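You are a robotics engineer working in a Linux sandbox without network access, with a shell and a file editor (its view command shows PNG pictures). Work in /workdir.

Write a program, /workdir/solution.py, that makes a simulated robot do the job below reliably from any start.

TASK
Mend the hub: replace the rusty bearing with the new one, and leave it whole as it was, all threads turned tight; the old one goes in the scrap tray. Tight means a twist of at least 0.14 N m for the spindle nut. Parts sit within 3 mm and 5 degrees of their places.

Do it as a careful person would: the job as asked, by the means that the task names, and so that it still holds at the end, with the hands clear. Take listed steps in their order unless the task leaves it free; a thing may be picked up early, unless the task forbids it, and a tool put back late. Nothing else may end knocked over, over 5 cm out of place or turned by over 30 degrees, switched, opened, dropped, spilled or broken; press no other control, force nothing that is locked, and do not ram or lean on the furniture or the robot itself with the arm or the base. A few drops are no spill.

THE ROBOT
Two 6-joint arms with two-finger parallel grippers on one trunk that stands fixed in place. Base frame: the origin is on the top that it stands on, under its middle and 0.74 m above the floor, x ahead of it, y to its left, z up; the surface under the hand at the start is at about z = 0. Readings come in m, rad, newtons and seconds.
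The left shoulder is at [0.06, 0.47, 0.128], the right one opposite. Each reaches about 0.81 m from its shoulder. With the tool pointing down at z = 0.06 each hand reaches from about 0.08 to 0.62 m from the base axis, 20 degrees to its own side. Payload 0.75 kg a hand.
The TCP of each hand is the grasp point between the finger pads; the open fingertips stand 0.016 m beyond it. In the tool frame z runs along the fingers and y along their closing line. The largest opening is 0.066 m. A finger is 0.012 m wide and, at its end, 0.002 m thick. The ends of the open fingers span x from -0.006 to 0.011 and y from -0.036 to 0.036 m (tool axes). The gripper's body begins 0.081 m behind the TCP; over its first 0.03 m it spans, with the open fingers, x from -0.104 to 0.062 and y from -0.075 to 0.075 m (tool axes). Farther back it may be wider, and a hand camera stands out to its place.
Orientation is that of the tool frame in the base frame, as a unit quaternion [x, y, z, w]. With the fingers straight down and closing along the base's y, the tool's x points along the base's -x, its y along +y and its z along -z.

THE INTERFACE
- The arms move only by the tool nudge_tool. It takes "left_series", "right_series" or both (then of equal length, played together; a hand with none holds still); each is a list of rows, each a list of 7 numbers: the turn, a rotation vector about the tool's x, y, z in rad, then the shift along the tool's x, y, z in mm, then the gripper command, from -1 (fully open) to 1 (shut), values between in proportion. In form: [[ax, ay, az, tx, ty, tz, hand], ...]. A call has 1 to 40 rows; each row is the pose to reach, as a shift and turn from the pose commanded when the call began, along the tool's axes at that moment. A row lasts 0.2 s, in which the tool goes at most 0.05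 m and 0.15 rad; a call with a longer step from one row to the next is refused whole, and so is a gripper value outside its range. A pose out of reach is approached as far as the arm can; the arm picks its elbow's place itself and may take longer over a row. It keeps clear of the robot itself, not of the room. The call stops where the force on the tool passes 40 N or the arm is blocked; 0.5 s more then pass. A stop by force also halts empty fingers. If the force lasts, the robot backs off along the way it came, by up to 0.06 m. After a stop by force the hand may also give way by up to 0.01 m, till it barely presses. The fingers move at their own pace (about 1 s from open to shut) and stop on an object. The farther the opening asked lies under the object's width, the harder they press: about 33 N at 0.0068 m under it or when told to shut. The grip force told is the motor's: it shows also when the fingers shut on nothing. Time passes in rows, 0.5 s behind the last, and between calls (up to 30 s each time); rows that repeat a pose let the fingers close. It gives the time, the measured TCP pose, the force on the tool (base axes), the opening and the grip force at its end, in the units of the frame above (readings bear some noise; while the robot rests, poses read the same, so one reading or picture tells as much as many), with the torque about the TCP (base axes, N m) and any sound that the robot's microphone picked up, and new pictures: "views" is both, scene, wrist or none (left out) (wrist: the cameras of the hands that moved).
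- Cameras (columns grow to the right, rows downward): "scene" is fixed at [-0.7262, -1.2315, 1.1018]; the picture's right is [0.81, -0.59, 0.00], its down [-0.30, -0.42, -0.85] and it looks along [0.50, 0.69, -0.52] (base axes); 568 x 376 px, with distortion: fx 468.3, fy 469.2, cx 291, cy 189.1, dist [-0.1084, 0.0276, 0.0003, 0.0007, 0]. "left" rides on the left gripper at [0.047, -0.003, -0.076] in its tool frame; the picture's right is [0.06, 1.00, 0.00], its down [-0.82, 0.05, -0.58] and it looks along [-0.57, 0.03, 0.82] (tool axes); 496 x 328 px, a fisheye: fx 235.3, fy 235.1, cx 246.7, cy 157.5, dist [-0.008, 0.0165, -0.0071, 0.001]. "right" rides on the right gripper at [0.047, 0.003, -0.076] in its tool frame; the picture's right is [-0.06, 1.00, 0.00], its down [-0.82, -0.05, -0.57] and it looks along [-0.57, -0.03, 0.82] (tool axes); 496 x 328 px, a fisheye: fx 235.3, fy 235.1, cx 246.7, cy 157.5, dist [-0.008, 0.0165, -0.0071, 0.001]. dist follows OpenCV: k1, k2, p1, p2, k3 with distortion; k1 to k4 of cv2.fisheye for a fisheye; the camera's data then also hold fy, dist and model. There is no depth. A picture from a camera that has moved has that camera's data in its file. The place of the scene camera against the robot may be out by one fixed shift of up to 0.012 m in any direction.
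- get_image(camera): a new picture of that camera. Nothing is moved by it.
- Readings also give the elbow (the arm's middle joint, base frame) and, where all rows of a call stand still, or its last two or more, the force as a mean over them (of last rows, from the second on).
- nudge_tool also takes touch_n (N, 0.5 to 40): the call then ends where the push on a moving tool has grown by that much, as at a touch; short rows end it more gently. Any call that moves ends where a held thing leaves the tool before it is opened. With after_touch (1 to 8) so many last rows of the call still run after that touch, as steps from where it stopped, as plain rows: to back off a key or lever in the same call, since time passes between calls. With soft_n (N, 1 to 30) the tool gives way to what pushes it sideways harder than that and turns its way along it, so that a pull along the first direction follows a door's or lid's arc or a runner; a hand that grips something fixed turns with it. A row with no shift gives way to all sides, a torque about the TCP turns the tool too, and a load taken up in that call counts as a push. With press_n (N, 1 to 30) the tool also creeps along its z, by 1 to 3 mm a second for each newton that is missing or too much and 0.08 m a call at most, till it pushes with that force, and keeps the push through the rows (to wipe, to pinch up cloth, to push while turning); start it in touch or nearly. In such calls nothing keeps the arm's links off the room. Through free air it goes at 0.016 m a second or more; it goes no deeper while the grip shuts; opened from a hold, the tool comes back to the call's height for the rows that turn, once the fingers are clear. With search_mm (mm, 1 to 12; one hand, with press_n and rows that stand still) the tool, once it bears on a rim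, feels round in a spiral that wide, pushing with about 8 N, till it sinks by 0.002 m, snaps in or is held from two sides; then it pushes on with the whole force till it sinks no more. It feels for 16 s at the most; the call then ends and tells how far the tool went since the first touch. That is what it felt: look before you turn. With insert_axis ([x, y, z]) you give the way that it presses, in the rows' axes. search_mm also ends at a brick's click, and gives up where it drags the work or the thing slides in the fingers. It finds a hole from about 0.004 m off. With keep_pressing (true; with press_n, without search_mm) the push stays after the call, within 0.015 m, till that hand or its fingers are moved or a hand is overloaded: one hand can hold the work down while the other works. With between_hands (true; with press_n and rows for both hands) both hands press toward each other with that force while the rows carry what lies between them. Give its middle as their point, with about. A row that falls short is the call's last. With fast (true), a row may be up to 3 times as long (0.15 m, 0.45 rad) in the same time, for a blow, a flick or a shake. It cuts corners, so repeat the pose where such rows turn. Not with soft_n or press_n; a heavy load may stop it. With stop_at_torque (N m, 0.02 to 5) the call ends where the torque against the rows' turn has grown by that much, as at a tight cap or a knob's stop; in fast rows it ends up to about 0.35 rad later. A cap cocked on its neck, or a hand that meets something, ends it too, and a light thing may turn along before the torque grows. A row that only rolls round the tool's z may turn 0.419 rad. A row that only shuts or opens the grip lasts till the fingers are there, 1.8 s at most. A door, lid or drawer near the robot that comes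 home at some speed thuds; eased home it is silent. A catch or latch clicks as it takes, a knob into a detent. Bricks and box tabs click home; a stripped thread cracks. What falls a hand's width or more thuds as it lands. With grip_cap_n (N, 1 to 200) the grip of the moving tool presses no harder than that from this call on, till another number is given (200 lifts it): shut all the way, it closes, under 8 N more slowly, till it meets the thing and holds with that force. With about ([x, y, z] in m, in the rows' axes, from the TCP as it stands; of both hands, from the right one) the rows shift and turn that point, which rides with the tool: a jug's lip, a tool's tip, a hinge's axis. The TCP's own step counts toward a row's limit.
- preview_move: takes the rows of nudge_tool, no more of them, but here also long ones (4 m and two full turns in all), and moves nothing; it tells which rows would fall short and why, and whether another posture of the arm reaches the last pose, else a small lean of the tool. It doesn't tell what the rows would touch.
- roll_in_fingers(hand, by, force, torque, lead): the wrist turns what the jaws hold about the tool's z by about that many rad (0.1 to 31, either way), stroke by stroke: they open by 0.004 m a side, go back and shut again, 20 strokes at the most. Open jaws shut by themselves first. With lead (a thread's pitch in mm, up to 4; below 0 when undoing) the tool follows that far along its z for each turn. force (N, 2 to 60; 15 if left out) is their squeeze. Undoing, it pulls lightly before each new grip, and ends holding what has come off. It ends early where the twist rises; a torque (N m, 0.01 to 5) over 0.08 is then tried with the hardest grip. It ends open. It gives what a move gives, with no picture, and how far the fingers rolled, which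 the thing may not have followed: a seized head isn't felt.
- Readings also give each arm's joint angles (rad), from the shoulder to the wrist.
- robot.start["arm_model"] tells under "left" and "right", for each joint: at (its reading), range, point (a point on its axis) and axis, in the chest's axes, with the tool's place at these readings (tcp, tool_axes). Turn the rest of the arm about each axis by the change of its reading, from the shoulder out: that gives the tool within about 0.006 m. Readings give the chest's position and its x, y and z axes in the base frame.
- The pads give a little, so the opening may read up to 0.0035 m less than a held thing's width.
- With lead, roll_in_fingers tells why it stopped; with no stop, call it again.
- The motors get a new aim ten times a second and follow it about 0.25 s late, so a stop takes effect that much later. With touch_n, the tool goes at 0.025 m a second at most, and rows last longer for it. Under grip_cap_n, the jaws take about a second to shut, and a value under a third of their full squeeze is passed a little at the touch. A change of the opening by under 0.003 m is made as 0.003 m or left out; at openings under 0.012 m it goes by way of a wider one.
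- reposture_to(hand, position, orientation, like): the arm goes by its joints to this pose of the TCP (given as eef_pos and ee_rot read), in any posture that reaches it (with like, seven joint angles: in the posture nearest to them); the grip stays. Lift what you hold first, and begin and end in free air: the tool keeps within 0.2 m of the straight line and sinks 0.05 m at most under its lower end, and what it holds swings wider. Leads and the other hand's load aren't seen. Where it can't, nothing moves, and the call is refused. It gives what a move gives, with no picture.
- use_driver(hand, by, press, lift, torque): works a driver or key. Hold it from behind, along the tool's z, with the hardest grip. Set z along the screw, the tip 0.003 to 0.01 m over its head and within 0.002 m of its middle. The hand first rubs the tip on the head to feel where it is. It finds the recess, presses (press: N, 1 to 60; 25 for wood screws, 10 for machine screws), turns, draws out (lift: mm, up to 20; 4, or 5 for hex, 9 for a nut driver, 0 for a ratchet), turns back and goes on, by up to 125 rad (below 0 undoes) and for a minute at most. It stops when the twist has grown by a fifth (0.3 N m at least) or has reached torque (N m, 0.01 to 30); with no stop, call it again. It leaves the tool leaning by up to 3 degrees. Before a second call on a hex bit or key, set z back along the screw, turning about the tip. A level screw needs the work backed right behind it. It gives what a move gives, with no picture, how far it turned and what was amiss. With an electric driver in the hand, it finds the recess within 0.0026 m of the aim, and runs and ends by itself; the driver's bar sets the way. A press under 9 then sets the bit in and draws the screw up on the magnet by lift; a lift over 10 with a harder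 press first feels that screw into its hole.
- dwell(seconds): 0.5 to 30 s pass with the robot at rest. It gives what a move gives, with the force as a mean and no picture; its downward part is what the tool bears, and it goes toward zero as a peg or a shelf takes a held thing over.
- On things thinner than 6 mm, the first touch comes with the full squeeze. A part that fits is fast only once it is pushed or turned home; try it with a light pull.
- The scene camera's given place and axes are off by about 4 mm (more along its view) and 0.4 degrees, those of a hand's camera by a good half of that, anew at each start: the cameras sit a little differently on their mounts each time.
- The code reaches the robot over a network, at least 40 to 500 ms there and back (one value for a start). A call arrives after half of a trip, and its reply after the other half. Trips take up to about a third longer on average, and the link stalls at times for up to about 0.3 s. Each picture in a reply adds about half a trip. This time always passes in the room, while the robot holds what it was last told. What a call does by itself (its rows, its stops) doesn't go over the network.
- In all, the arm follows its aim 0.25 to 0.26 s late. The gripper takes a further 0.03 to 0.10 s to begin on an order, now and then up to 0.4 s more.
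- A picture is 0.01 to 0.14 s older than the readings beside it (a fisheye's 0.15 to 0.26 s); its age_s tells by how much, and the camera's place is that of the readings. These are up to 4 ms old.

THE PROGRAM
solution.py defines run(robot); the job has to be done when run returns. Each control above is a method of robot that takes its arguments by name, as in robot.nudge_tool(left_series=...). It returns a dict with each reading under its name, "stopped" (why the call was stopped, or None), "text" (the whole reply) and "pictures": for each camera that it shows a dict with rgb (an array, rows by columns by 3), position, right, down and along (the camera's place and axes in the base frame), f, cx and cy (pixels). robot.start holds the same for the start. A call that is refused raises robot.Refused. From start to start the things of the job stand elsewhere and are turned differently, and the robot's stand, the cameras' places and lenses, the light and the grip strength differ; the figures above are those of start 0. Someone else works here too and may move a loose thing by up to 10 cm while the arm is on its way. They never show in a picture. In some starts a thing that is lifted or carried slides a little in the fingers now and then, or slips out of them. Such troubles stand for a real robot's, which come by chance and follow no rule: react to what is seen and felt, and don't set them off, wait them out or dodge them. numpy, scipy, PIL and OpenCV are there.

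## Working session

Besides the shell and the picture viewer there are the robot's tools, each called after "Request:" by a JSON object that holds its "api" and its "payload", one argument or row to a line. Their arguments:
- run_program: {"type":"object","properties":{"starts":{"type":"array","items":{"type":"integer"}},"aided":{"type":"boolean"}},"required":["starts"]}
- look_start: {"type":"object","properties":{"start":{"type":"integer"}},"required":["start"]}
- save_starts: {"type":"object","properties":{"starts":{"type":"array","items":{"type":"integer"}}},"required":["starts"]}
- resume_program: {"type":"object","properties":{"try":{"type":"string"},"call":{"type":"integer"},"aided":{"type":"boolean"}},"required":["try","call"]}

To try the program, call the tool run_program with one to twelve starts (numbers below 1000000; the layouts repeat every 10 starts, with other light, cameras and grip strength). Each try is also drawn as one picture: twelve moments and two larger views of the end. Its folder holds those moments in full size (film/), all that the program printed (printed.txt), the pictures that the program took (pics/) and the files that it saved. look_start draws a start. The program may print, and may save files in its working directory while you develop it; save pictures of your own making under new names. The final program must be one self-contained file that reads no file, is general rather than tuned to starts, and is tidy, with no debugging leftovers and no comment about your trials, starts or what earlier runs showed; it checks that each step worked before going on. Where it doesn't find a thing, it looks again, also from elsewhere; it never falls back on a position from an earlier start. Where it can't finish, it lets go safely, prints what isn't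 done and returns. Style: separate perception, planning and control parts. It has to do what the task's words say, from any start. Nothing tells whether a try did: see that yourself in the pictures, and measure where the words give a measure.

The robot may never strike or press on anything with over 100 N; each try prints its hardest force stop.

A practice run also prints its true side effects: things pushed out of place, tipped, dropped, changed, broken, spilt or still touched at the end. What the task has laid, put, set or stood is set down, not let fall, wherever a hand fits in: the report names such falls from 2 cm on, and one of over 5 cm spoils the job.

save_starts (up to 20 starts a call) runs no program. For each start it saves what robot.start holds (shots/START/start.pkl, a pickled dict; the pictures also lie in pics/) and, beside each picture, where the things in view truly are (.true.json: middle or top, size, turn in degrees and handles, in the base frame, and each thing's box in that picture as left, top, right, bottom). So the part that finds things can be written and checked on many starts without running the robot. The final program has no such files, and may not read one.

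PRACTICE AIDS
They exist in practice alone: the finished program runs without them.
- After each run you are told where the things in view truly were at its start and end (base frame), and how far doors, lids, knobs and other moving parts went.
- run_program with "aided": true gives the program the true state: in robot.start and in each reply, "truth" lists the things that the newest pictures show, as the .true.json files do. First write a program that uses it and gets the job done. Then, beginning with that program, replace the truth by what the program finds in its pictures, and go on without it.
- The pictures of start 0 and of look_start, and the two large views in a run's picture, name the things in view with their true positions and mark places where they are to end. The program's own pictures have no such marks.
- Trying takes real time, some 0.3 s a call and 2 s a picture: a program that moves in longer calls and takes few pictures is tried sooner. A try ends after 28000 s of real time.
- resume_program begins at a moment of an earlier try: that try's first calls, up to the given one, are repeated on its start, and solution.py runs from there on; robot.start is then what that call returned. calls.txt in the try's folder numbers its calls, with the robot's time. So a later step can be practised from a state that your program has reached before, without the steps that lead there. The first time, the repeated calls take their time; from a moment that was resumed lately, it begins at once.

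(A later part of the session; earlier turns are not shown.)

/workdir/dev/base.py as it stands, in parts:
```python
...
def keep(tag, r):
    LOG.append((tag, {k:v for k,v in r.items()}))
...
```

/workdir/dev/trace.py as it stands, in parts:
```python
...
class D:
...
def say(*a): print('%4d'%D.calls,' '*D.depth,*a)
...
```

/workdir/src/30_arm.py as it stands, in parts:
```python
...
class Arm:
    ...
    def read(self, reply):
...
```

```bash
cd /workdir; cat src/40_job.py
```

```text
# --------------------------------------------------------------------- job

SEEN = 0.36
TIGHT = 0.38
THREAD_TOP = 0.119
PITCH = 0.0015


class Dropped(Trouble):
    """A part is no longer in the fingers."""


class Job:
    def __init__(self, robot):
        self.arms = [Arm(robot, side) for side in ("left", "right")]
        self.near = self.arms[0]
        self.axis = self.hub = self.free = self.tray = self.hub_plan = None
        self.fitted = {RUSTY, SPACER, HUB, OUTER, WASHER, NUT, CAP}
        self.loose = {}
        self.loads = {}
        self.stud_homes = {}

    # -- the bench

    def planner(self, without=None):
        posts = [(pose.place, part.radius + 0.005, max(part.height, 0.02))
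                 for part, pose in self.loose.items() if part is not without]
        if self.hub_plan and HUB not in self.loose and without is not HUB:
            posts.append((self.hub_plan.spot, HUB.radius + 0.01, HUB.height))
        if without is not HUB:
            posts += [(self.axis, HUB.radius, 0.1), (self.axis, CAP.radius, CAP.seat + CAP.height)]
        return Planner(self.free, self.axis, self.tray, posts)

    def stand_by(self, *arms):
        for arm in arms:
            arm.anchor()
        rising = {arm: Pose(at_height(arm.pose.place, 0.2), arm.pose.axes) for arm in arms if arm.pose.place[2] < 0.19}
        if rising:
            lead_together(rising, 0.03)
        for arm in arms:
            if arm not in self.loads:
                arm.set_jaws(FULL_OPENING)
        lead_together({arm: leaning(arm, [0.2, arm.outward * 0.33, 0.32]) for arm in arms}, 0.03)

    def find_hub(self):
        lead_together({arm: Pose(at_height(arm.pose.place, max(arm.pose.place[2], 0.32)), arm.pose.axes)
                       for arm in self.arms}, 0.03)
        self.stand_by(*self.arms)
        for x, y in ((0.15, 0.06), (0.25, 0.1), (0.15, 0.22)):
            for arm in self.arms:
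                arm.move(leaning(arm, [x, arm.outward * y, 0.32]))
                hub = find_capped_hub(arm.look())
                self.stand_by(arm)
                if hub.score > SEEN:
                    self.hub = arm.levelled(hub)
                    return
        raise Trouble("the hub is not to be seen")

    def calibrate_on_hub(self, arm, hand, capped):
        for radius, lean in ((0.025, 0.06), (0.006, 0.03)):
            arm.settle(hand, 0.002)
            hub = fit_hub(arm.look(), Pose(at_height(self.hub.place, HUB.seat)), radius, 0.6 * radius, lean, capped)
            if hub.score < SEEN:
                raise Trouble(f"the {arm.side} camera does not make out the hub")
            if self.axis is None:
                self.axis = at_height(arm.levelled(hub).place, 0.0)
            self.hub = Pose(self.axis + HUB.seat * UP, turn(hub.yaw * UP))
            arm.calibrate(hub, self.hub.place)

    def calibrate_on_fixture(self, arm):
        arm.set_jaws(FULL_OPENING)
        for radius, lean in ((0.015, 0.05), (0.004, 0.02)):
            self.travel(arm, self.over_spindle(arm, SPINDLE_TOP + 0.02))
            fixture = fit_fixture(arm.look(), Pose(self.axis), radius, radius, lean)
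            if fixture.score < SEEN:
                raise Trouble(f"the {arm.side} camera does not make out the spindle")
            arm.calibrate(fixture, self.axis)

    def survey(self):
        views = []
        for arm in self.arms:
            arm.move(leaning(arm, [self.axis[0], self.axis[1] / 2 + arm.outward * 0.11, 0.32]))
            views.append(arm.look())
            self.stand_by(arm)
            views.append(arm.look())
        self.free = free_wood(views, self.axis)
        tray = find_tray(views)
        if tray.score < 0.6 and self.tray is None:
            raise Trouble("the scrap tray is not to be seen")
        self.tray = tray if tray.score >= 0.6 else self.tray
        return views

    def spotted(self, views, part):
        allowed = (distance_to(self.free) < 0.03) & ~cells_round(self.axis, PLATE_HALF)
        for other, pose in self.loose.items():
            allowed &= ~cells_round(pose.place, other.radius + 0.01) | (other is part)
        found = [pose for view in views for pose in find_loose(view, part, allowed)[:1]]
        found = [pose for pose in found if pose.score > SEEN]
        if not found:
            return None
        best = max(found, key=lambda pose: pose.score)
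        return Pose(at_height(best.place, 0.0), turn(best.yaw * UP))

    def take_stock(self):
        self.find_hub()
        for arm in self.arms:
            self.calibrate_on_hub(arm, leaning(arm, at_height(self.hub.place, 0.2) + [0, arm.outward * 0.04, 0]), True)
            self.stand_by(arm)
        self.near = self.nearest_arm(self.axis)
        self.map_bench()

    def map_bench(self):
        views = self.survey()
        fresh = self.spotted(views, FRESH)
        if fresh is None:
            raise Trouble("the new bearing is not to be seen")
        self.loose[FRESH] = fresh
        for part, pose in self.loose.items():
            self.free |= cells_round(pose.place, part.radius + 0.015) & ~tray_cells(self.tray)
        self.plan_hub()

    def plan_hub(self):
        self.hub_plan = self.planner(without=HUB).hub_parking(self.arms, self.hub)
        fresh = self.loose.pop(FRESH)
        cleared = self.planner(without=HUB).hub_parking(self.arms, self.hub)
        self.loose[FRESH] = fresh
        if cleared.cost < self.hub_plan.cost - 0.25:
            self.hub_plan = cleared
            arm = self.nearest_arm(fresh.place)
            self.pick_up(arm, FRESH)
            self.park(arm, FRESH)
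            self.stand_by(arm)

    def nearest_arm(self, place):
        return min(self.arms, key=lambda arm: apart(arm.chain.shoulder, place))

    # -- one hand and a small part

    def over_spindle(self, arm, tips):
        return grasp_over(self.axis, tips, arm.chain.facing(self.axis))

    def travel(self, arm, goal, within=0.0008):
        """Up, across above all that stands on the spindle, and down to a goal."""
        start = arm.pose
        if apart(goal.place, start.place) > 0.03:
            for other in self.arms:
                if other is not arm and other.pose.place[2] < 0.28:
                    self.stand_by(other)
            top = max([SPINDLE_TOP] + [part.seat + part.height for part in self.fitted])
            hang = max(FINGER_REACH, self.loads[arm][1].place[2] if arm in self.loads else 0.0)
            start, end = (Pose(at_height(pose.place, max(pose.place[2], top + hang + 0.018)), pose.axes)
                          for pose in (start, goal))
            for pose in (start, self.planner().detour(arm, start, end), end):
                arm.move(pose)
                self.check_hold(arm)
        arm.settle(goal, within)
        self.check_hold(arm)

    def check_hold(self, arm):
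        if arm in self.loads and arm.opening < self.loads[arm][0].width - 0.006:
            part = self.loads.pop(arm)[0]
            raise Dropped(f"the {part.name} slipped from the fingers")

    def close_on(self, arm, part, pose):
        arm.jaws(0.0)
        if not -0.003 < arm.opening - part.width < 0.005:
            return False
        held = arm.pose.local(pose)
        self.loads[arm] = part, replace(held, place=held.place * [1, 0, 1])
        return True

    def gauge(self, arm):
        """Look how the part lies in the fingers."""
        self.check_hold(arm)
        part, held = self.loads[arm]
        guess = arm.pose.carry(held)
        shape = replace(part.shape, period=0.0)
        seen = fit(arm.look(), shape, guess, 0.004, 0.003, 0.02)
        if seen.score > SEEN:
            self.loads[arm] = part, arm.pose.local(seen)

    def hand_for(self, arm, foot, yaw):
        """The hand's pose that stands its load upright with its foot at a place."""
        held, axes = self.loads[arm][1], hand_axes(yaw)
        lean = turn_vector(turn_between(axes @ held.axes[:, 2], UP))
        axes = turn(lean * (norm(lean) > 0.05)) @ axes
        return Pose(foot - axes @ held.place, axes)

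    def load_height(self, arm):
        return arm.pose.apply(self.loads[arm][1].place)[2]

    def let_go(self, arm, spare=0.016):
        part, held = self.loads.pop(arm)
        arm.ease()
        pose = arm.pose.carry(held)
        arm.jaws(arm.opening + spare)
        arm.move(arm.pose.shifted((part.height - part.grip + 0.012) * UP), 0.01)
        return pose

    def set_down(self, arm, spot):
        part = self.loads[arm][0]
        yaw = self.planner(without=part).best_yaw(arm, spot, max(part.grip, 0.0), part.width + 0.016)
        self.travel(arm, self.hand_for(arm, spot + 0.018 * UP, yaw), 0.002)
        if not arm.lower(arm.aim.place[2] - 0.04):
            raise Trouble(f"nothing takes the {part.name}")
        self.check_hold(arm)
        return self.let_go(arm)

    def park(self, arm, part):
        pose = self.set_down(arm, self.planner(without=part).parking(arm, part))
        self.loose[part] = Pose(pose.place, turn(pose.yaw * UP))

    def pick_up(self, arm, part):
        for _ in range(4):
            pose = self.loose[part]
            opening = min(part.width + 0.028, FULL_OPENING)
            yaw = self.planner(without=part).best_yaw(arm, pose.place, max(part.grip, 0.0), opening,
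                                                      pose.yaw if part is NUT else None)
            arm.set_jaws(FULL_OPENING)
            for above, radius in ((0.045, 0.025), (0.01, 0.005)):
                self.travel(arm, grasp_over(pose.place, part.height + above, yaw), 0.002)
                pose = fit(arm.look(), part.shape, Pose(pose.place), radius, 0.003 + 0.4 * radius, 0.02)
                if pose.score < SEEN:
                    break
                if part is NUT:
                    yaw += wrap(pose.yaw - np.pi / 2 - yaw, np.pi / 3)
            if pose.score < SEEN:
                self.seek(arm, part)
                continue
            self.loose[part] = pose
            arm.set_jaws(opening)
            if part.grip > 0.004:
                arm.settle(grasp_over(pose.place, part.grip, yaw), step=0.01)
            else:
                arm.settle(grasp_over(pose.place, 0.008, yaw), step=0.01)
                arm.lower(pose.place[2] + FINGER_REACH - 0.012, 0.003)
                arm.ease()
                pose = Pose(at_height(pose.place, arm.pose.place[2] - FINGER_REACH), pose.axes)
            if self.close_on(arm, part, Pose(pose.place, turn(pose.yaw * UP))):
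                arm.move(arm.pose.shifted(0.02 * UP), 0.01)
                self.check_hold(arm)
                del self.loose[part]
                return
            arm.jaws(opening)
        raise Trouble(f"the {part.name} could not be picked up")

    def seek(self, arm, part):
        place = self.loose[part].place
        self.travel(arm, grasp_over(place, 0.2, hand_yaw(arm.pose.axes)), 0.01)
        pose = self.spotted([arm.look()], part)
        if pose is None:
            self.stand_by(arm)
            pose = self.spotted(self.survey(), part)
        if pose is None:
            raise Trouble(f"the {part.name} is not to be seen")
        self.loose[part] = pose

    def pull_off(self, arm, part):
        """Grip a part on the spindle and draw it up and off."""
        seat = Pose(self.axis + part.seat * UP)
        opening = 0.036 if part is WASHER else min(part.width + 0.028, FULL_OPENING)
        for _ in range(4):
            arm.set_jaws(opening)
            self.travel(arm, self.over_spindle(arm, max(part.seat + part.height, 0.112 * (part is WASHER)) + 0.006))
            if part is WASHER:
                arm.lower(part.seat + FINGER_REACH - 0.008, 0.003)
                arm.ease()
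            else:
                arm.settle(self.over_spindle(arm, part.seat + part.grip), step=0.01)
            if self.close_on(arm, part, seat) and self.draw_up(arm):
                self.fitted.discard(part)
                self.gauge(arm)
                return
            self.loads.pop(arm, None)
            arm.ease()
            arm.jaws(opening)
        raise Trouble(f"the {part.name} does not come off")

    def draw_up(self, arm):
        part, start = self.loads[arm][0], arm.pose
        arm.anchor()
        while arm.pose.place[2] < start.place[2] + 0.012:
            if not arm.lead(arm.aim.shifted(0.004 * UP), 0.004) or arm.opening < part.width - 0.006:
                return False
        clear = SPINDLE_TOP + 0.01 - self.load_height(arm)
        arm.move(Pose(at_height(start.place, arm.pose.place[2] + max(clear, 0.0)), start.axes), 0.008)
        return arm.opening > part.width - 0.006

    def bring_over(self, arm, height, yaw=None):
        yaw = arm.chain.facing(self.axis) if yaw is None else yaw
        self.travel(arm, self.hand_for(arm, self.axis + height * UP, yaw), 0.002)
        self.gauge(arm)
        arm.settle(self.hand_for(arm, self.axis + height * UP, yaw), 0.0006)

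    def slide_down(self, arm, height):
        """Lower the load along the spindle till its foot is at a height, feeling past what catches it."""
        part = self.loads[arm][0]
        for _ in range(5):
            arm.lower(arm.aim.place[2] - (self.load_height(arm) - height) - 0.012, 0.003)
            self.check_hold(arm)
            if self.load_height(arm) < height + 0.003:
                return
            down = arm.reading.axes.T @ -UP
            arm.call([[0.0] * 6 + [arm.jaw]] * 3, press_n=8, search_mm=3, insert_axis=down.tolist())
            arm.anchor()
            if self.load_height(arm) < height + 0.003:
                return
        raise Trouble(f"the {part.name} does not go down the spindle")

    def press_home(self, arm, force=34.0):
        for _ in range(16):
            if arm.force[2] > force or not arm.lead(arm.aim.shifted(-0.002 * UP), 0.002):
                break
            if "snap" in arm.reply["text"]:
                break

    # -- the nut

    def nut_yaw(self, arm, wanted):
        shape = with_tubes(NUT.shape, [(0.0, 0.008, 0.0, SPINDLE_TOP), (0.0226, 0.026, 0.072, 0.112)], NUT.seat)
        arm.set_jaws(FULL_OPENING)
        self.travel(arm, self.over_spindle(arm, 0.145), 0.002)
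        nut = fit(arm.look(), shape, Pose(self.axis + NUT.seat * UP), 0.004, 0.008)
        if nut.score < SEEN:
            raise Trouble("the nut is not to be seen")
        return nut, wanted + wrap(nut.yaw - np.pi / 2 - wanted, np.pi / 3)

    def take_nut(self, arm, foot, yaw):
        arm.settle(Pose(self.axis + (foot + NUT.grip + FINGER_REACH) * UP, hand_axes(yaw)), 0.0016)
        return self.close_on(arm, NUT, Pose(self.axis + foot * UP, turn((yaw + np.pi / 2) * UP)))

    def open_nut(self, arm):
        self.loads.pop(arm, None)
        arm.jaws(0.045)

    def comes_free(self, arm):
        """Pull lightly on what the hand holds; True if it follows."""
        start = arm.pose.place[2]
        for _ in range(5):
            arm.lead(arm.aim.shifted(0.004 * UP), 0.004)
            if arm.pose.place[2] > start + 0.003:
                return True
            if arm.force[2] < -19:
                break
        arm.ease()
        return False

    def undo_nut(self):
        arm = self.near
        nut, yaw = self.nut_yaw(arm, arm.chain.facing(self.axis) - np.pi / 2)
        arm.set_jaws(0.045)
        arm.move(Pose(arm.pose.place, hand_axes(yaw)))
        for stroke in range(24):
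            if not self.take_nut(arm, NUT.seat + min(stroke, 12) * PITCH / 2, yaw):
                raise Trouble("the fingers do not find the nut")
            arm.roll(np.pi)
            if stroke >= 8 and self.comes_free(arm) and self.draw_up(arm):
                self.fitted.discard(NUT)
                self.gauge(arm)
                return
            self.open_nut(arm)
            arm.roll(-np.pi)
        raise Trouble("the nut does not come off")

    def tighten(self, arm):
        """Turn on in small steps; True once the twist is well above what counts as tight."""
        start = arm.pose.place
        for step in range(24):
            arm.roll(-0.015)
            if apart(arm.pose.place, start) > 0.003 or step > 8 and arm.torque[2] < 0.17:
                return False
            if arm.torque[2] > TIGHT:
                return True
        return False

    def run_nut_on(self):
        arm = self.near
        first = arm.chain.facing(self.axis) + np.pi / 2
        self.bring_over(arm, SPINDLE_TOP + 0.006, first)
        self.slide_down(arm, THREAD_TOP)
        for stroke in range(1, 22):
            running = arm.roll(-np.pi, 0.4 if stroke < 9 else 0.05, stop_at_torque=0.17) and arm.torque[2] < 0.2
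            yaw = arm.chain.unwound(arm.pose)
            self.open_nut(arm)
            back = first - yaw - wrap(first - yaw, np.pi / 3)
            arm.roll(back)
            if not self.take_nut(arm, max(THREAD_TOP - stroke * PITCH / 2, NUT.seat), yaw + back):
                raise Trouble("the fingers do not find the nut")
            if not running and self.tighten(arm):
                self.fitted.add(NUT)
                self.let_go(arm)
                return
            if stroke < 4:
                arm.lead(arm.aim.shifted(-0.002 * UP), 0.002)
        raise Trouble("the nut does not get tight")

    # -- the hub, which takes both hands

    def grip_hub(self, hub):
        seen = dict.fromkeys(self.arms, hub)
        for arm in self.arms:
            if arm.pose.place[2] < 0.28:
                self.stand_by(arm)
        for above, radius in ((0.075, 0.02), (0.03, 0.005), (0.0, 0.0)):
            for arm in self.arms:
                arm.set_jaws(FULL_OPENING if above > 0.05 else STUD_OPENING)
                arm.settle(stud_grasp(arm, seen[arm], self.hub_plan.angle).shifted(above * UP),
                           0.002 if above else 0.001, 0.03 if above else 0.01)
                if above:
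                    pose = fit_hub(arm.look(), Pose(seen[arm].place), radius, 0.003 + 0.4 * radius)
                    if pose.score < SEEN:
                        raise Trouble("the hub is not to be seen")
                    seen[arm] = arm.levelled(pose)
        for arm in self.arms:
            arm.jaws(0.0)
            arm.anchor()
        self.check_studs()
        return {arm: stud_grasp(arm, seen[arm], self.hub_plan.angle).place - arm.pose.place for arm in self.arms}

    def check_studs(self):
        if any(abs(arm.opening - HUB.width) > 0.004 for arm in self.arms):
            raise Trouble("a stud of the hub is not in the fingers")

    def hands(self):
        return np.array([arm.pose.place for arm in self.arms])

    def carry(self, places, rounds=1):
        """Bring both hands to their places, without pulling the hub between them."""
        for _ in range(rounds):
            gaps = places - self.hands()
            line = unit(at_height(self.hands()[0] - self.hands()[1], 0.0))
            gaps -= np.outer([1, -1], line) * ((gaps[0] - gaps[1]) @ line) / 2
            if not lead_together({arm: arm.aim.shifted(gap) for arm, gap in zip(self.arms, gaps)}, 0.008):
                raise Trouble("the hands were stopped with the hub")
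            self.check_studs()

    def release_hub(self):
        ease_together(self.arms)
        for arm in self.arms:
            arm.jaws(STUD_OPENING)
        for arm in self.arms:
            arm.move(arm.pose.shifted(0.06 * UP), 0.01)

    def hub_way(self, spot):
        """The hub's foot from high over the spindle to low over its waiting place."""
        away = spot - self.axis
        return [self.axis + HUB_HIGH * UP, self.axis + min(0.09, norm(away)) * unit(away) + HUB_HIGH * UP,
                spot + HUB_LOW * UP]

    def lift_hub(self):
        off = self.grip_hub(self.hub)
        self.stud_homes = self.hands() + list(off.values())
        grips = self.hands() - self.hub.place
        for rise in (0.01, 0.025, 0.05, 0.075):
            self.carry(grips + self.hub.place + rise * UP)
        for foot in self.hub_way(self.hub_plan.spot):
            self.carry(grips + foot)
        self.fitted -= {HUB, OUTER}
        self.carry(grips + self.hub_plan.spot + 0.025 * UP, 2)
        if not lower_together(self.arms, 0.06, 0.004):
            raise Trouble("nothing takes the hub")
        lead_together({arm: arm.aim.shifted(-0.004 * UP) for arm in self.arms}, 0.004)
        self.loose[HUB] = Pose(at_height((self.hands() - grips).mean(axis=0), 0.0), self.hub.axes)
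        self.release_hub()
        self.stand_by(*self.arms)

    def refit_hub(self):
        off = self.grip_hub(self.loose[HUB])
        grips = self.stud_homes - list(off.values()) - self.hub.place
        start = self.hands()
        for rise in (0.012, 0.035):
            self.carry(start + rise * UP)
        for foot in self.hub_way(at_height(self.loose.pop(HUB).place, 0.0))[::-1]:
            self.carry(grips + foot)
        self.carry(grips + self.axis + (SPINDLE_TOP + 0.006) * UP, 3)
        for foot in (0.112, 0.08):
            self.carry(grips + self.axis + foot * UP, 2)
        lower_together(self.arms, 0.07, 0.004)
        lead_together({arm: arm.aim.shifted(-0.004 * UP) for arm in self.arms}, 0.004)
        if (self.hands() - grips).mean(axis=0)[2] > HUB.seat + 0.005:
            raise Trouble("the hub does not go down")
        self.fitted |= {HUB, OUTER}
        self.release_hub()
        self.stand_by(*self.arms)

    # -- the steps

    def remove_cap(self):
        self.travel(self.near, self.over_spindle(self.near, 0.165), 0.003)
        self.calibrate_on_hub(self.near, self.over_spindle(self.near, 0.165), True)
        self.pull_off(self.near, CAP)
        self.park(self.near, CAP)

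    def remove_nut(self):
        self.undo_nut()
        self.park(self.near, NUT)

    def remove_washer(self):
        self.pull_off(self.near, WASHER)
        self.park(self.near, WASHER)

    def remove_hub(self):
        self.stand_by(self.near)
        self.map_bench()
        self.lift_hub()

    def remove_spacer(self):
        self.calibrate_on_fixture(self.near)
        self.pull_off(self.near, SPACER)
        self.park(self.near, SPACER)

    def scrap_rusty(self):
        arm = self.nearest_arm(self.tray.place)
        self.calibrate_on_fixture(arm)
        self.pull_off(arm, RUSTY)
        pose = self.set_down(arm, self.tray.place + TRAY_FLOOR * UP)
        self.loose[RUSTY] = pose

    def fit_fresh(self):
        arm = self.nearest_arm(self.loose[FRESH].place)
        self.calibrate_on_fixture(arm)
        self.pick_up(arm, FRESH)
        self.bring_over(arm, SPINDLE_TOP + 0.008)
        arm.settle(self.hand_for(arm, self.axis + 0.068 * UP, arm.chain.facing(self.axis)), 0.0006, 0.008)
        self.slide_down(arm, FRESH.seat)
        self.fitted.add(FRESH)
        self.let_go(arm)

    def fit_ring(self, part):
        self.pick_up(self.near, part)
        self.bring_over(self.near, SPINDLE_TOP + 0.006)
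        self.slide_down(self.near, part.seat)
        self.fitted.add(part)
        self.let_go(self.near, 0.005 if part is WASHER else 0.016)

    def fit_spacer(self):
        self.fit_ring(SPACER)

    def fit_washer(self):
        self.fit_ring(WASHER)

    def fit_nut(self):
        self.pick_up(self.near, NUT)
        self.run_nut_on()

    def fit_cap(self):
        arm = self.near
        self.pick_up(arm, CAP)
        self.bring_over(arm, SPINDLE_TOP + 0.006)
        arm.lower(CAP.seat + CAP.grip + FINGER_REACH - 0.01, 0.003)
        self.press_home(arm)
        self.fitted.add(CAP)
        self.let_go(arm)
        self.stand_by(arm)

    def steps(self):
        return [self.take_stock, self.remove_cap, self.remove_nut, self.remove_washer, self.remove_hub,
                self.remove_spacer, self.scrap_rusty, self.fit_fresh, self.fit_spacer, self.refit_hub,
                self.fit_washer, self.fit_nut, self.fit_cap]


def run(robot):
    job = Job(robot)
    try:
        for step in job.steps():
            step()
    except Trouble as trouble:
        print("Not done:", trouble)
```

```bash
cd /workdir; cat dev/trace.py dev/build.py; ls runs | tail -15; ls runs/038_start0
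```

```text
# ===== development tracing (not part of the final program) =====
import pickle, io, base64, zlib, traceback, functools, json
np.set_printoptions(precision=4, suppress=True, linewidth=220)
class D:
    calls=0; truth={}; job=None; last=None; log=[]; depth=0; pic=None; wrench=[]
def mm(v): return np.round(np.asarray(v)*1000,1)
def say(*a): print('%4d'%D.calls,' '*D.depth,*a)
class Spy:
    def __init__(s,robot): s.robot=robot; s.start=robot.start; s.Refused=robot.Refused
    def __getattr__(s,name):
        f=getattr(s.robot,name)
        def call(**kw):
            r=f(**kw); D.calls+=1
            if r.get('truth') and r.get('pictures'): D.truth={t['name']:t for t in r['truth'] if 'centre' in t}
            if r.get('pictures'): D.pic=D.calls
            ex=[l for l in r['text'].split('\n') if not l.startswith(('left','right','chest','time')) and 'stops so' not in l and l.strip()]
            if name!='get_image' and (ex or r['stopped']): say('!!',r['stopped'],*[e[:260] for e in ex])
            return r
        return call
class _P(pickle.Pickler):
    def persistent_id(s,o):
        if isinstance(o,Spy): return 'robot'
        if isinstance(o,type) and globals().get(o.__name__) is o and o.__module__==Pose.__module__: return o.__name__
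        if isinstance(o,Part): return [k for k,v in globals().items() if v is o][0]
class _U(pickle.Unpickler):
    def persistent_load(s,k): return D.spy if k=='robot' else globals()[k]
NAMES={'cap':'red grease cap','nut':'spindle nut','washer':'spindle washer','outer bearing':'small outer bearing','hub':'four-stud hub','spacer':'bearing spacer','rusty bearing':'rusty bearing','new bearing':'new bearing'}
def brief(x):
    if isinstance(x,Pose): return 'P(%s tilt %.1f yaw %.0f s%.2f)'%(mm(x.place),np.degrees(min(x.tilt,np.pi-x.tilt)),np.degrees(x.yaw),x.score)
    if isinstance(x,Part): return x.name
    if isinstance(x,Arm): return x.side
    if isinstance(x,np.ndarray): return str(mm(x).tolist()) if x.size<8 else 'arr'
    if isinstance(x,(float,np.floating)): return '%.4g'%x
    if isinstance(x,(tuple,list)): return '('+' '.join(brief(v) for v in x[:4])+')'
    if isinstance(x,dict): return '{'+' '.join(brief(k)+':'+brief(v) for k,v in x.items())+'}'
    if isinstance(x,(View,Shape)): return ''
    return str(x)
def state(a): return '%s %s off%s F%s Tz%.2f w%.4f'%(a.side[0],mm(a.pose.place),mm(a.pose.place-a.aim.place),a.force.round(0),a.torque[2],a.opening)
def near_truth(p):
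    out=[]
    for n,t in D.truth.items():
        foot=np.array(t['centre'])-[0,0,t['size'][2]/2]
        if norm(foot-p.place)<0.022 and 'tray' not in n: out.append('%s d%s t%s y%s'%(n[-12:],mm(p.place-foot),t['tilt'],t['yaw']))
    return ' | '.join(out)
def traced(owner,name,kind):
    f=owner[name] if isinstance(owner,dict) else getattr(owner,name)
    @functools.wraps(f)
    def g(*a,**k):
        if kind=='job': say('>',name,*[brief(x) for x in a[1:]]); D.depth+=1
        if kind=='fit': D.fitting=getattr(D,'fitting',0)+1
        c0=D.calls
        try: r=f(*a,**k)
        finally:
            if kind=='job': D.depth-=1
            if kind=='fit': D.fitting-=1
        if kind=='job' and r is not None: say('<',name,brief(r))
        if kind=='arm': say('.',name,'n%d'%(D.calls-c0),brief(r) if r is not None else '',state(a[0]))
        if kind=='both': say('.',name,'n%d'%(D.calls-c0),brief(r) if r is not None else '',*[state(x) for x in D.job.arms])
        if kind=='step' and (len(a[0])>1 or max(norm(x.aim.place-x.pose.place) for x in a[0])<0.06) and a[1]<0.0045: say('  ..',*[state(x) for x in a[0]])
        if kind=='fit' and not D.fitting:
            p=r[0] if isinstance(r,list) and r else r
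            if isinstance(p,Pose):
                say('~',name,'pic',D.pic,brief(p),near_truth(p))
                if isinstance(a[0],View): D.log.append(dict(pic=D.pic,name=name,camera=vars(a[0].camera),pose=vars(p),args=[(vars(x) if isinstance(x,(Pose,Shape)) else x.name if isinstance(x,Part) else x) for x in a[1:] if not isinstance(x,np.ndarray)],usable=np.packbits(a[0].usable>0)))
        return r
    if isinstance(owner,dict): owner[name]=g
    else: setattr(owner,name,g)
QUIET={'planner','nearest_arm','over_spindle','check_hold','hand_for','load_height','check_studs','hands','hub_way','steps','travel','carry','open_nut','take_nut','close_on'}
for _c in [c for c in list(globals().values()) if isinstance(c,type) and c.__module__==Pose.__module__ and c.__name__ not in('Pose','View','Shape','Part','Chain','Arm','Planner','HubPlan','D','Spy','_P','_U') and not issubclass(c,Exception)]:
    for _n,_f in list(vars(_c).items()):
        if callable(_f) and not _n.startswith('_') and _n not in QUIET: traced(_c,_n,'job')
        if _n=='carry': traced(_c,_n,'both')
for _n in('settle','lower','jaws','roll','ease'): traced(Arm,_n,'arm')
for _n in('fit','fit_hub','fit_fixture','find_capped_hub','find_loose','find_tray'): traced(globals(),_n,'fit')
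traced(globals(),'lead_together','step')
def run(robot):
    D.spy=Spy(robot); first=0
    if RESUME:
        first,D.calls,job=_U(io.BytesIO(zlib.decompress(base64.b64decode(RESUME)))).load()
    else: job=Job(D.spy)
    D.job=job
    try:
        for i,step in enumerate(job.steps()):
            if i<first: continue
            if i>LAST: break
            keep={a:a.reply for a in job.arms}
            for a in job.arms: a.reply={'stopped':None,'text':''}
            with open('state_%02d.pkl'%i,'wb') as f: _P(f).dump((i,D.calls,job))
            print('=== step',i,'after call',D.calls,'time',keep[job.arms[0]].get('time_s'))
            step()
        print('=== finished')
    except Trouble as t:
        print('=== TROUBLE',t)
    except Exception: print('=== CRASH',traceback.format_exc())
    finally: pickle.dump(D.log,open('fits.pkl','wb'))
"""build.py [final | dev [LAST] | resume RUN STEP [LAST]]"""
import sys,glob,base64,zlib,re
src=''.join(open(f).read() for f in sorted(glob.glob('/workdir/src/*.py'))); a=sys.argv[1:]
if a[0]!='final':
    resume=None; last=int(a[1]) if a[0]=='dev' and len(a)>1 else int(a[3]) if len(a)>3 else 99
    if a[0]=='resume':
        resume=base64.b64encode(zlib.compress(open(f'/workdir/runs/{a[1]}/state_{int(a[2]):02d}.pkl','rb').read())).decode()
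        print([l for l in open(f'/workdir/runs/{a[1]}/printed.txt') if l.startswith(f'=== step {a[2]} ')])
    src+=open('/workdir/dev/trace.py').read()+f'\nRESUME={resume!r}\nLAST={last}\n'
open('/workdir/solution.py','w').write(src); compile(src,'s','exec'); print('built',len(src.split('\n')),'lines')
035_start3
035_start5
036_start0
036_start3
037_start0
038_start0
038_start1
038_start2
038_start3
038_start4
038_start5
038_start6
038_start7
038_start8
038_start9
calls.txt
film
film.png
fits.pkl
pics
printed.txt
solution.py
state_00.pkl
state_01.pkl
state_02.pkl
state_03.pkl
state_04.pkl
state_05.pkl
state_06.pkl
state_07.pkl
state_08.pkl
state_09.pkl
state_10.pkl
state_11.pkl
state_12.pkl
```

```bash
cd /workdir; for s in 0 1 2 3 4 5 6 7 8 9; do echo "--- $s"; awk '/> tighten/{p=1} p{print} /< tighten/{p=0}' runs/038_start$s/printed.txt | grep -E "roll|< tighten" | awk '{printf "%s ", ($0 ~ /tighten/) ? $NF"\n" : $(NF-1)}'; done; grep -h '!!' runs/038_start*/printed.txt | sed -E 's/^ *[0-9]+ +//; s/[0-9.]+/N/g' | cut -c1-200 | sort | uniq -c | sort -rn | head -20
```

```text
--- 0
Tz0.09 Tz0.24 Tz0.30 Tz0.26 Tz0.36 Tz0.23 Tz0.34 Tz0.27 Tz0.31 Tz0.21 Tz0.36 Tz0.53 True
 --- 1
Tz0.19 Tz0.29 Tz0.30 Tz0.31 Tz0.31 Tz0.30 Tz0.29 Tz0.31 Tz0.31 Tz0.29 Tz0.40 True
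 --- 2
Tz0.07 Tz0.28 Tz0.31 Tz0.29 Tz0.31 Tz0.30 Tz0.39 True
 --- 3
Tz0.05 Tz0.28 Tz0.31 Tz0.30 Tz0.30 Tz0.36 Tz0.31 Tz0.27 Tz0.34 Tz0.30 Tz0.32 Tz0.29 Tz0.32 Tz0.49 True
 --- 4
Tz0.20 Tz0.28 Tz0.26 Tz0.28 Tz0.28 Tz0.35 Tz0.32 Tz0.29 Tz0.27 Tz0.31 Tz0.31 Tz0.33 Tz0.52 True
 --- 5
Tz0.10 Tz0.27 Tz0.28 Tz0.27 Tz0.32 Tz0.29 Tz0.29 Tz0.31 Tz0.31 Tz0.31 Tz0.31 Tz0.34 Tz0.44 True
 --- 6
Tz0.26 Tz0.27 Tz0.29 Tz0.28 Tz0.29 Tz0.30 Tz0.31 Tz0.30 Tz0.32 Tz0.28 Tz0.43 True
 --- 7
Tz0.20 Tz0.19 Tz0.17 Tz0.22 Tz0.20 Tz0.21 Tz0.25 Tz0.25 Tz0.24 Tz0.29 Tz0.25 Tz0.33 Tz0.31 Tz0.28 Tz0.29 Tz0.31 Tz0.30 Tz0.30 Tz0.29 Tz0.52 True
 --- 8
Tz0.13 Tz0.24 Tz0.33 Tz0.32 Tz0.28 Tz0.35 Tz0.29 Tz0.30 Tz0.26 Tz0.26 Tz0.32 Tz0.48 True
 --- 9
Tz0.29 Tz0.27 Tz0.34 Tz0.24 Tz0.34 Tz0.32 Tz0.30 Tz0.29 Tz0.31 Tz0.25 Tz0.41 True
      10 !! None heard: snap
     10 !! None heard: pop
      4 !! stopped in row N (left hand): the torque grew by the amount asked; the commanded pose is now the measured one stopped in row N (left hand): the torque grew by the amount asked; the commanded pose i
      1 !! stopped in row N (right hand): the held thing left the tool; the commanded pose is now the measured one stopped in row N (right hand): the held thing left the tool; the commanded pose is now the me
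      1 !! stopped in row N (right hand): it sank and bears again, or is held from two sides; the commanded pose is now the measured one the right tool went since the first touch: [N, N, -N] stopped in row N 
      1 !! stopped in row N (left hand): it sank and bears again, or is held from two sides; the commanded pose is now the measured one the left tool went since the first touch: [N, -N, -N] stopped in row N (
      1 !! stopped in row N (left hand): it sank and bears again, or is held from two sides; the commanded pose is now the measured one the left tool went since the first touch: [-N, N, -N] stopped in row N (
      1 !! None the right tool went since the first touch: [N, N, -N]
      1 !! None the left tool went since the first touch: [N, N, -N]
```

View /workdir/runs/038_start1/film.png

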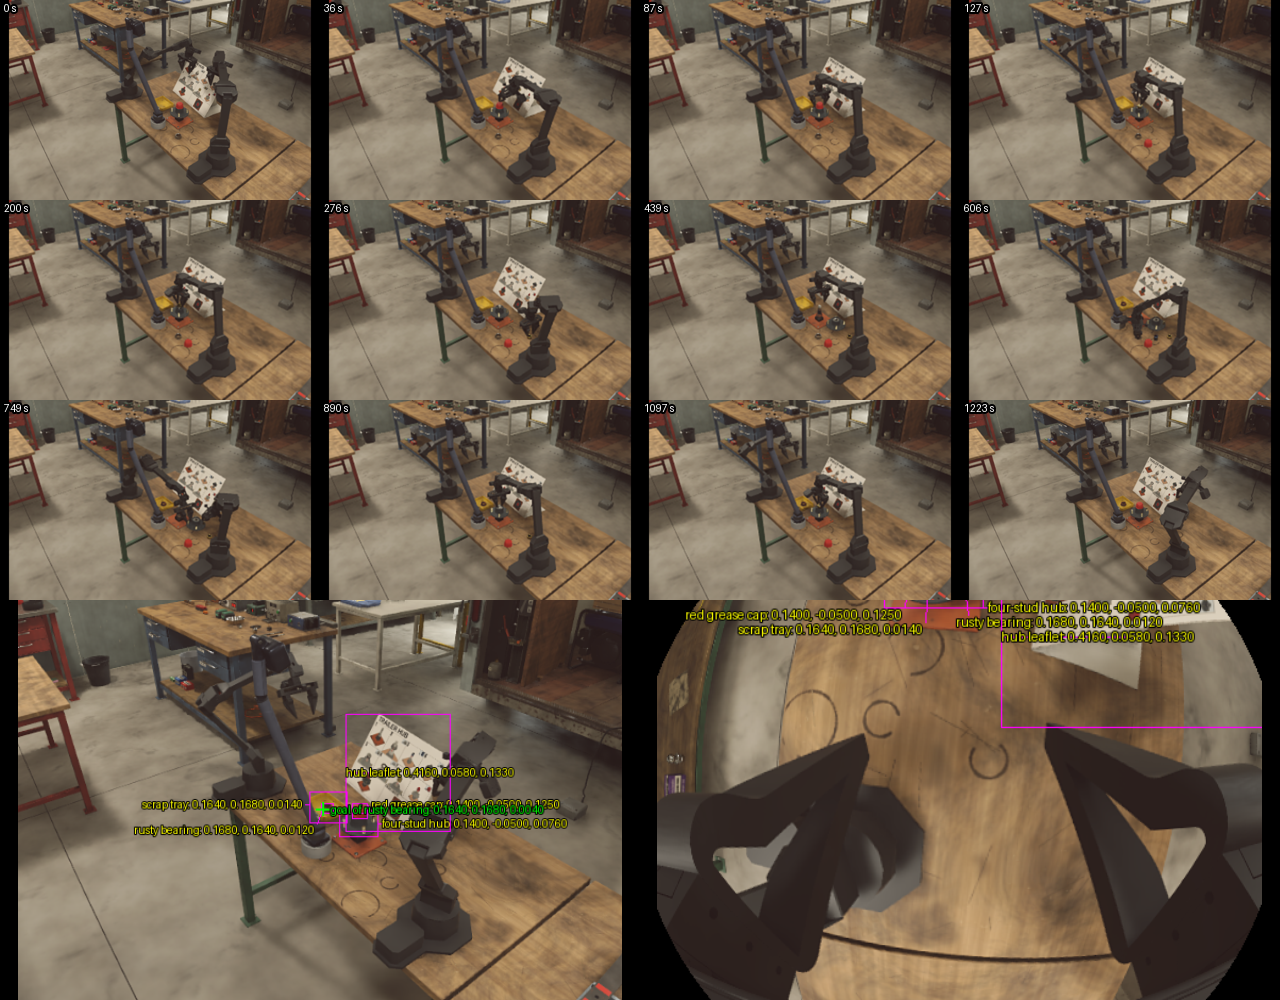

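```bash
cd /workdir; grep -n '!!' runs/038_start*/printed.txt | grep -v -E "heard: (pop|snap)|torque grew" | cut -c1-220; grep -c "" runs/038_start0/printed.txt; cat runs/038_start0/calls.txt | head -5; cat runs/038_start0/calls.txt | tail -3
```

```text
runs/038_start0/printed.txt:500: 512     !! stopped in row 3 (left hand): it sank and bears again, or is held from two sides; the commanded pose is now the measured one the left tool went since the first touch: [-0.0002,
runs/038_start1/printed.txt:468: 501     !! stopped in row 3 (right hand): it sank and bears again, or is held from two sides; the commanded pose is now the measured one the right tool went since the first touch: [0.0009
runs/038_start1/printed.txt:474: 506     !! None the right tool went since the first touch: [0.0004, 0.0003, -0.0008]
runs/038_start2/printed.txt:302: 298     !! stopped in row 4 (right hand): the held thing left the tool; the commanded pose is now the measured one stopped in row 4 (right hand): the held thing left the tool; the command
runs/038_start6/printed.txt:475: 489     !! stopped in row 3 (left hand): it sank and bears again, or is held from two sides; the commanded pose is now the measured one the left tool went since the first touch: [0.0003, 
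runs/038_start7/printed.txt:498: 544     !! None the left tool went since the first touch: [0.0, 0.0002, -0.0018]
641
1 1.5 s nudge_tool
2 5.6 s nudge_tool
3 8.8 s nudge_tool
4 9.1 s get_image
5 12.5 s nudge_tool
657 1287.7 s nudge_tool
658 1289.2 s nudge_tool
659 1295.7 s nudge_tool
```

```bash
cd /workdir; sed -n 285,335p runs/038_start2/printed.txt | cut -c1-210; echo; sed -n 452,480p runs/038_start1/printed.txt | cut -c1-250
```

```text
 277      . ease n1  l [238.  227.1  27.9] off[-0.4  0.5  0.2] F[-2.  1. -2.] Tz-0.09 w0.0233
 278      . jaws n1  l [238.8 227.3  28.3] off[0.4 0.7 0.6] F[-2.  4. -3.] Tz-0.02 w0.0394
 279     < let_go P([241.  229.5   0. ] tilt 0.2 yaw -66 s0.53)
 279    < set_down P([241.  229.5   0. ] tilt 0.2 yaw -66 s0.53)
=== step 6 after call 279 time 534.1
 279  > scrap_rusty
 279   > calibrate_on_fixture right
 279    > stand_by left
 287    . settle n3  r [156.1  48.8 159.9] off[ 0.3  0.4 -0.3] F[ 6. 24.  4.] Tz-0.02 w0.0660
 288    ~ fit_fixture pic 288 P([159.3  43.    3.5] tilt 2.0 yaw 86 s0.59) 
 289    . settle n1  r [155.1  48.8 159.6] off[-0.7  0.2 -0.4] F[ 3. 18.  1.] Tz0.01 w0.0660
 290    ~ fit_fixture pic 290 P([156.1  46.1  -0.2] tilt 0.3 yaw 86 s0.60) 
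 290   > pull_off right rusty bearing
 295    . settle n5  r [155.8  48.6  81.8] off[ 0.  -0.1 -1.2] F[-0.  2.  6.] Tz-0.02 w0.0660
 296    . settle n1  r [156.5  48.6  66.1] off[ 0.7 -0.1  0.6] F[0. 3. 4.] Tz0.00 w0.0660
 297    . jaws n1  r [156.   48.6  65.9] off[ 0.2 -0.1  0.4] F[ 1.  9. 11.] Tz-0.03 w0.0424
 297    > draw_up right
 298     !! stopped in row 4 (right hand): the held thing left the tool; the commanded pose is now the measured one stopped in row 4 (right hand): the held thing left the tool; the commanded pose is now the mea
 298       .. r [155.6  49.2  77.6] off[0. 0. 0.] F[-2. -9. -5.] Tz-0.03 w0.0180
 298    < draw_up False
 299    . ease n1  r [155.6  49.2  77.6] off[0. 0. 0.] F[ -2. -10.  -4.] Tz-0.04 w0.0180
 300    . jaws n1  r [155.9  49.5  77.5] off[ 0.3  0.3 -0.1] F[ 3. 10.  3.] Tz0.02 w0.0658
 303    . settle n3  r [156.1  49.   84.1] off[0.4 0.1 1.2] F[1. 2. 6.] Tz-0.03 w0.0658
 305    . settle n2  r [156.   48.2  65.2] off[ 0.2 -0.4  0.1] F[-1. -3.  2.] Tz-0.01 w0.0658
 306    . jaws n1  r [155.5  47.6  64.1] off[-0.3 -1.  -1. ] F[-2. -8.  1.] Tz-0.03 w0.0426
 306    > draw_up right
 307       .. r [155.7  47.8  71.2] off[0.2 0.2 3.1] F[-0. -6. -6.] Tz-0.02 w0.0426
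 308       .. r [155.5  47.9  74.5] off[0.  0.3 2.4] F[-1. -4. -8.] Tz-0.01 w0.0426
 309       .. r [156.1  49.5  80. ] off[0.6 1.9 3.9] F[ 4. 16. -1.] Tz0.02 w0.0426
 310    < draw_up True
 310    > gauge right
 311     ~ fit pic 311 P([154.3  47.5 128.1] tilt 0.2 yaw 0 s0.60) usty bearing d[-3.7 -2.5 -1.9] t0 y98.0
 311   > set_down right [122.5, -120.0, 4.0]
 315    . settle n1  r [ 123.4 -122.5   43.7] off[ 0.5 -1.1  0.8] F[1. 1. 5.] Tz-0.02 w0.0426
 316      .. r [ 123.4 -122.    39.5] off[ 0.5 -0.6  0.6] F[1. 1. 5.] Tz0.01 w0.0426
 317      .. r [ 123.  -122.9   36.6] off[ 0.1 -1.5  1.7] F[0. 1. 5.] Tz-0.02 w0.0426
 318      .. r [ 123.1 -122.4   32.2] off[ 0.2 -1.   1.3] F[2. 0. 4.] Tz0.00 w0.0426
 319      .. r [ 122.2 -122.7   28.3] off[-0.7 -1.3  1.4] F[0. 0. 4.] Tz-0.01 w0.0426
 320      .. r [ 122.3 -121.7   24.9] off[-0.6 -0.3  2. ] F[0. 2. 4.] Tz-0.03 w0.0426
 321      .. r [ 122.4 -121.9   22.3] off[-0.5 -0.5  3.4] F[-0.  1. 14.] Tz0.03 w0.0426
 321    . lower n6 True r [ 122.4 -121.9   22.3] off[-0.5 -0.5  3.4] F[-0.  1. 14.] Tz0.03 w0.0426
 321    > let_go right
 322     . ease n1  r [ 122.1 -123.6   22.4] off[-0.3 -1.7  0.1] F[-1. -3. -3.] Tz-0.03 w0.0426
 323     . jaws n1  r [ 122.4 -123.5   22.5] off[ 0.  -1.6  0.2] F[ 0.  2. -2.] Tz0.03 w0.0586
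 324    < let_go P([ 121.7 -122.4    1.5] tilt 0.4 yaw 30 s0.60)
 324   < set_down P([ 121.7 -122.4    1.5] tilt 0.4 yaw 30 s0.60)
=== step 7 after call 324 time 544.6
 324  > fit_fresh
 324   > calibrate_on_fixture left
 324    > stand_by right
 333    . settle n4  l [155.6  44.  160.3] off[-0.6  0.1  0.5] F[ 0. -2.  6.] Tz-0.02 w0.0660

 482       .. r [ 248.9 -333.2   17.2] off[ 0.9 -0.3  1.8] F[-1.  4. 21.] Tz-0.02 w0.0577
 482     . lower n3 True r [ 248.9 -333.2   17.2] off[ 0.9 -0.3  1.8] F[-1.  4. 21.] Tz-0.02 w0.0577
 483     . ease n1  r [ 249.  -333.2   17.4] off[0.1 0.  0.2] F[1. 2. 1.] Tz-0.06 w0.0581
 484     . jaws n1  r [ 249.3 -333.9   17.4] off[ 0.4 -0.7  0.2] F[-2.  0. -1.] Tz-0.04 w0.0314
 485    > bring_over right 0.13
 489     . settle n1  r [135.1 -52.  145.5] off[-1.1 -0.2 -0.5] F[0. 4. 6.] Tz-0.04 w0.0314
 489     > gauge right
 490      ~ fit pic 490 P([134.4 -53.6 129.3] tilt 0.4 yaw -91 s0.47) indle washer d[-4.6 -4.6  1.8] t1 y-89.0
 495     . settle n5  r [137.4 -50.2 147.5] off[0.7 1.4 1.4] F[1. 2. 6.] Tz-0.02 w0.0314
 495    > slide_down right 0.106
 496       .. r [137.3 -50.5 144.3] off[0.6 1.1 1.2] F[-0.  2.  4.] Tz-0.01 w0.0314
 497       .. r [137.4 -51.  140.9] off[0.7 0.6 0.8] F[1. 2. 5.] Tz0.00 w0.0314
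 498       .. r [136.7 -51.3 139. ] off[-0.   0.3  1.9] F[0. 1. 8.] Tz0.01 w0.0314
 499       .. r [136.3 -51.3 137.3] off[-0.4  0.3  3.2] F[0. 2. 8.] Tz-0.02 w0.0314
 500       .. r [136.3 -51.8 135.6] off[-0.4 -0.2  4.5] F[ 1.  3. 15.] Tz0.01 w0.0314
 500     . lower n5 True r [136.3 -51.8 135.6] off[-0.4 -0.2  4.5] F[ 1.  3. 15.] Tz0.01 w0.0314
 501     !! stopped in row 3 (right hand): it sank and bears again, or is held from two sides; the commanded pose is now the measured one the right tool went since the first touch: [0.0009, 0.0052, -0.0073] stopped in row 3 (right hand): it sank and 
 502       .. r [136.9 -46.8 128.3] off[ 0.  -0.1  3. ] F[-0.  4. 16.] Tz0.02 w0.0303
 503       .. r [136.9 -46.7 128.1] off[0.  0.  5.8] F[ 2.  3. 20.] Tz-0.02 w0.0303
 504       .. r [137.3 -45.9 126.3] off[0.4 0.8 7. ] F[ 1.  4. 20.] Tz0.00 w0.0303
 505       .. r [137.2 -46.  125.4] off[0.3 0.7 9.1] F[-0.  3. 22.] Tz-0.02 w0.0303
 505     . lower n4 True r [137.2 -46.  125.4] off[0.3 0.7 9.1] F[-0.  3. 22.] Tz-0.02 w0.0303
 506     !! None the right tool went since the first touch: [0.0004, 0.0003, -0.0008]
 506    > let_go right 0.005
 507     . ease n1  r [137.6 -45.4 124.4] off[0. 0. 0.] F[-7. -3.  8.] Tz-0.07 w0.0303
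 508     . jaws n1  r [137.5 -45.4 124.6] off[-0.1  0.   0.2] F[-6. -1.  9.] Tz-0.03 w0.0318
 509    < let_go P([136.8 -46.7 108.2] tilt 1.4 yaw -93 s0.47)
=== step 11 after call 509 time None
 509  > fit_nut
```

```bash
cd /workdir; python3 - <<'E'
s=open('dev/trace.py').read()
s=s.replace("def say(*a): print('%4d'%D.calls,' '*D.depth,*a)","LOG=open('trace.txt','w',buffering=1)\ndef say(*a): print('%4d'%D.calls,' '*D.depth,*a,file=LOG)\ndef both(*a): print(*a); print(*a,file=LOG)")
s=s.replace("print('=== step',i,'after call',D.calls,'time',keep[job.arms[0]].get('time_s'))","print('=== step',i,'after call',D.calls,'time',keep[job.arms[0]].get('time_s'),file=LOG)")
s=s.replace("print('=== finished')","both('=== finished',D.calls)").replace("print('=== TROUBLE',t)","both('=== TROUBLE',i,D.calls,t)").replace("print('=== CRASH'","both('=== CRASH'")
open('dev/trace.py','w').write(s)
s=open('dev/build.py').read().replace('printed.txt','trace.txt'); open('dev/build.py','w').write(s)
E
python3 dev/build.py dev
```

```text
built 1614 lines
```

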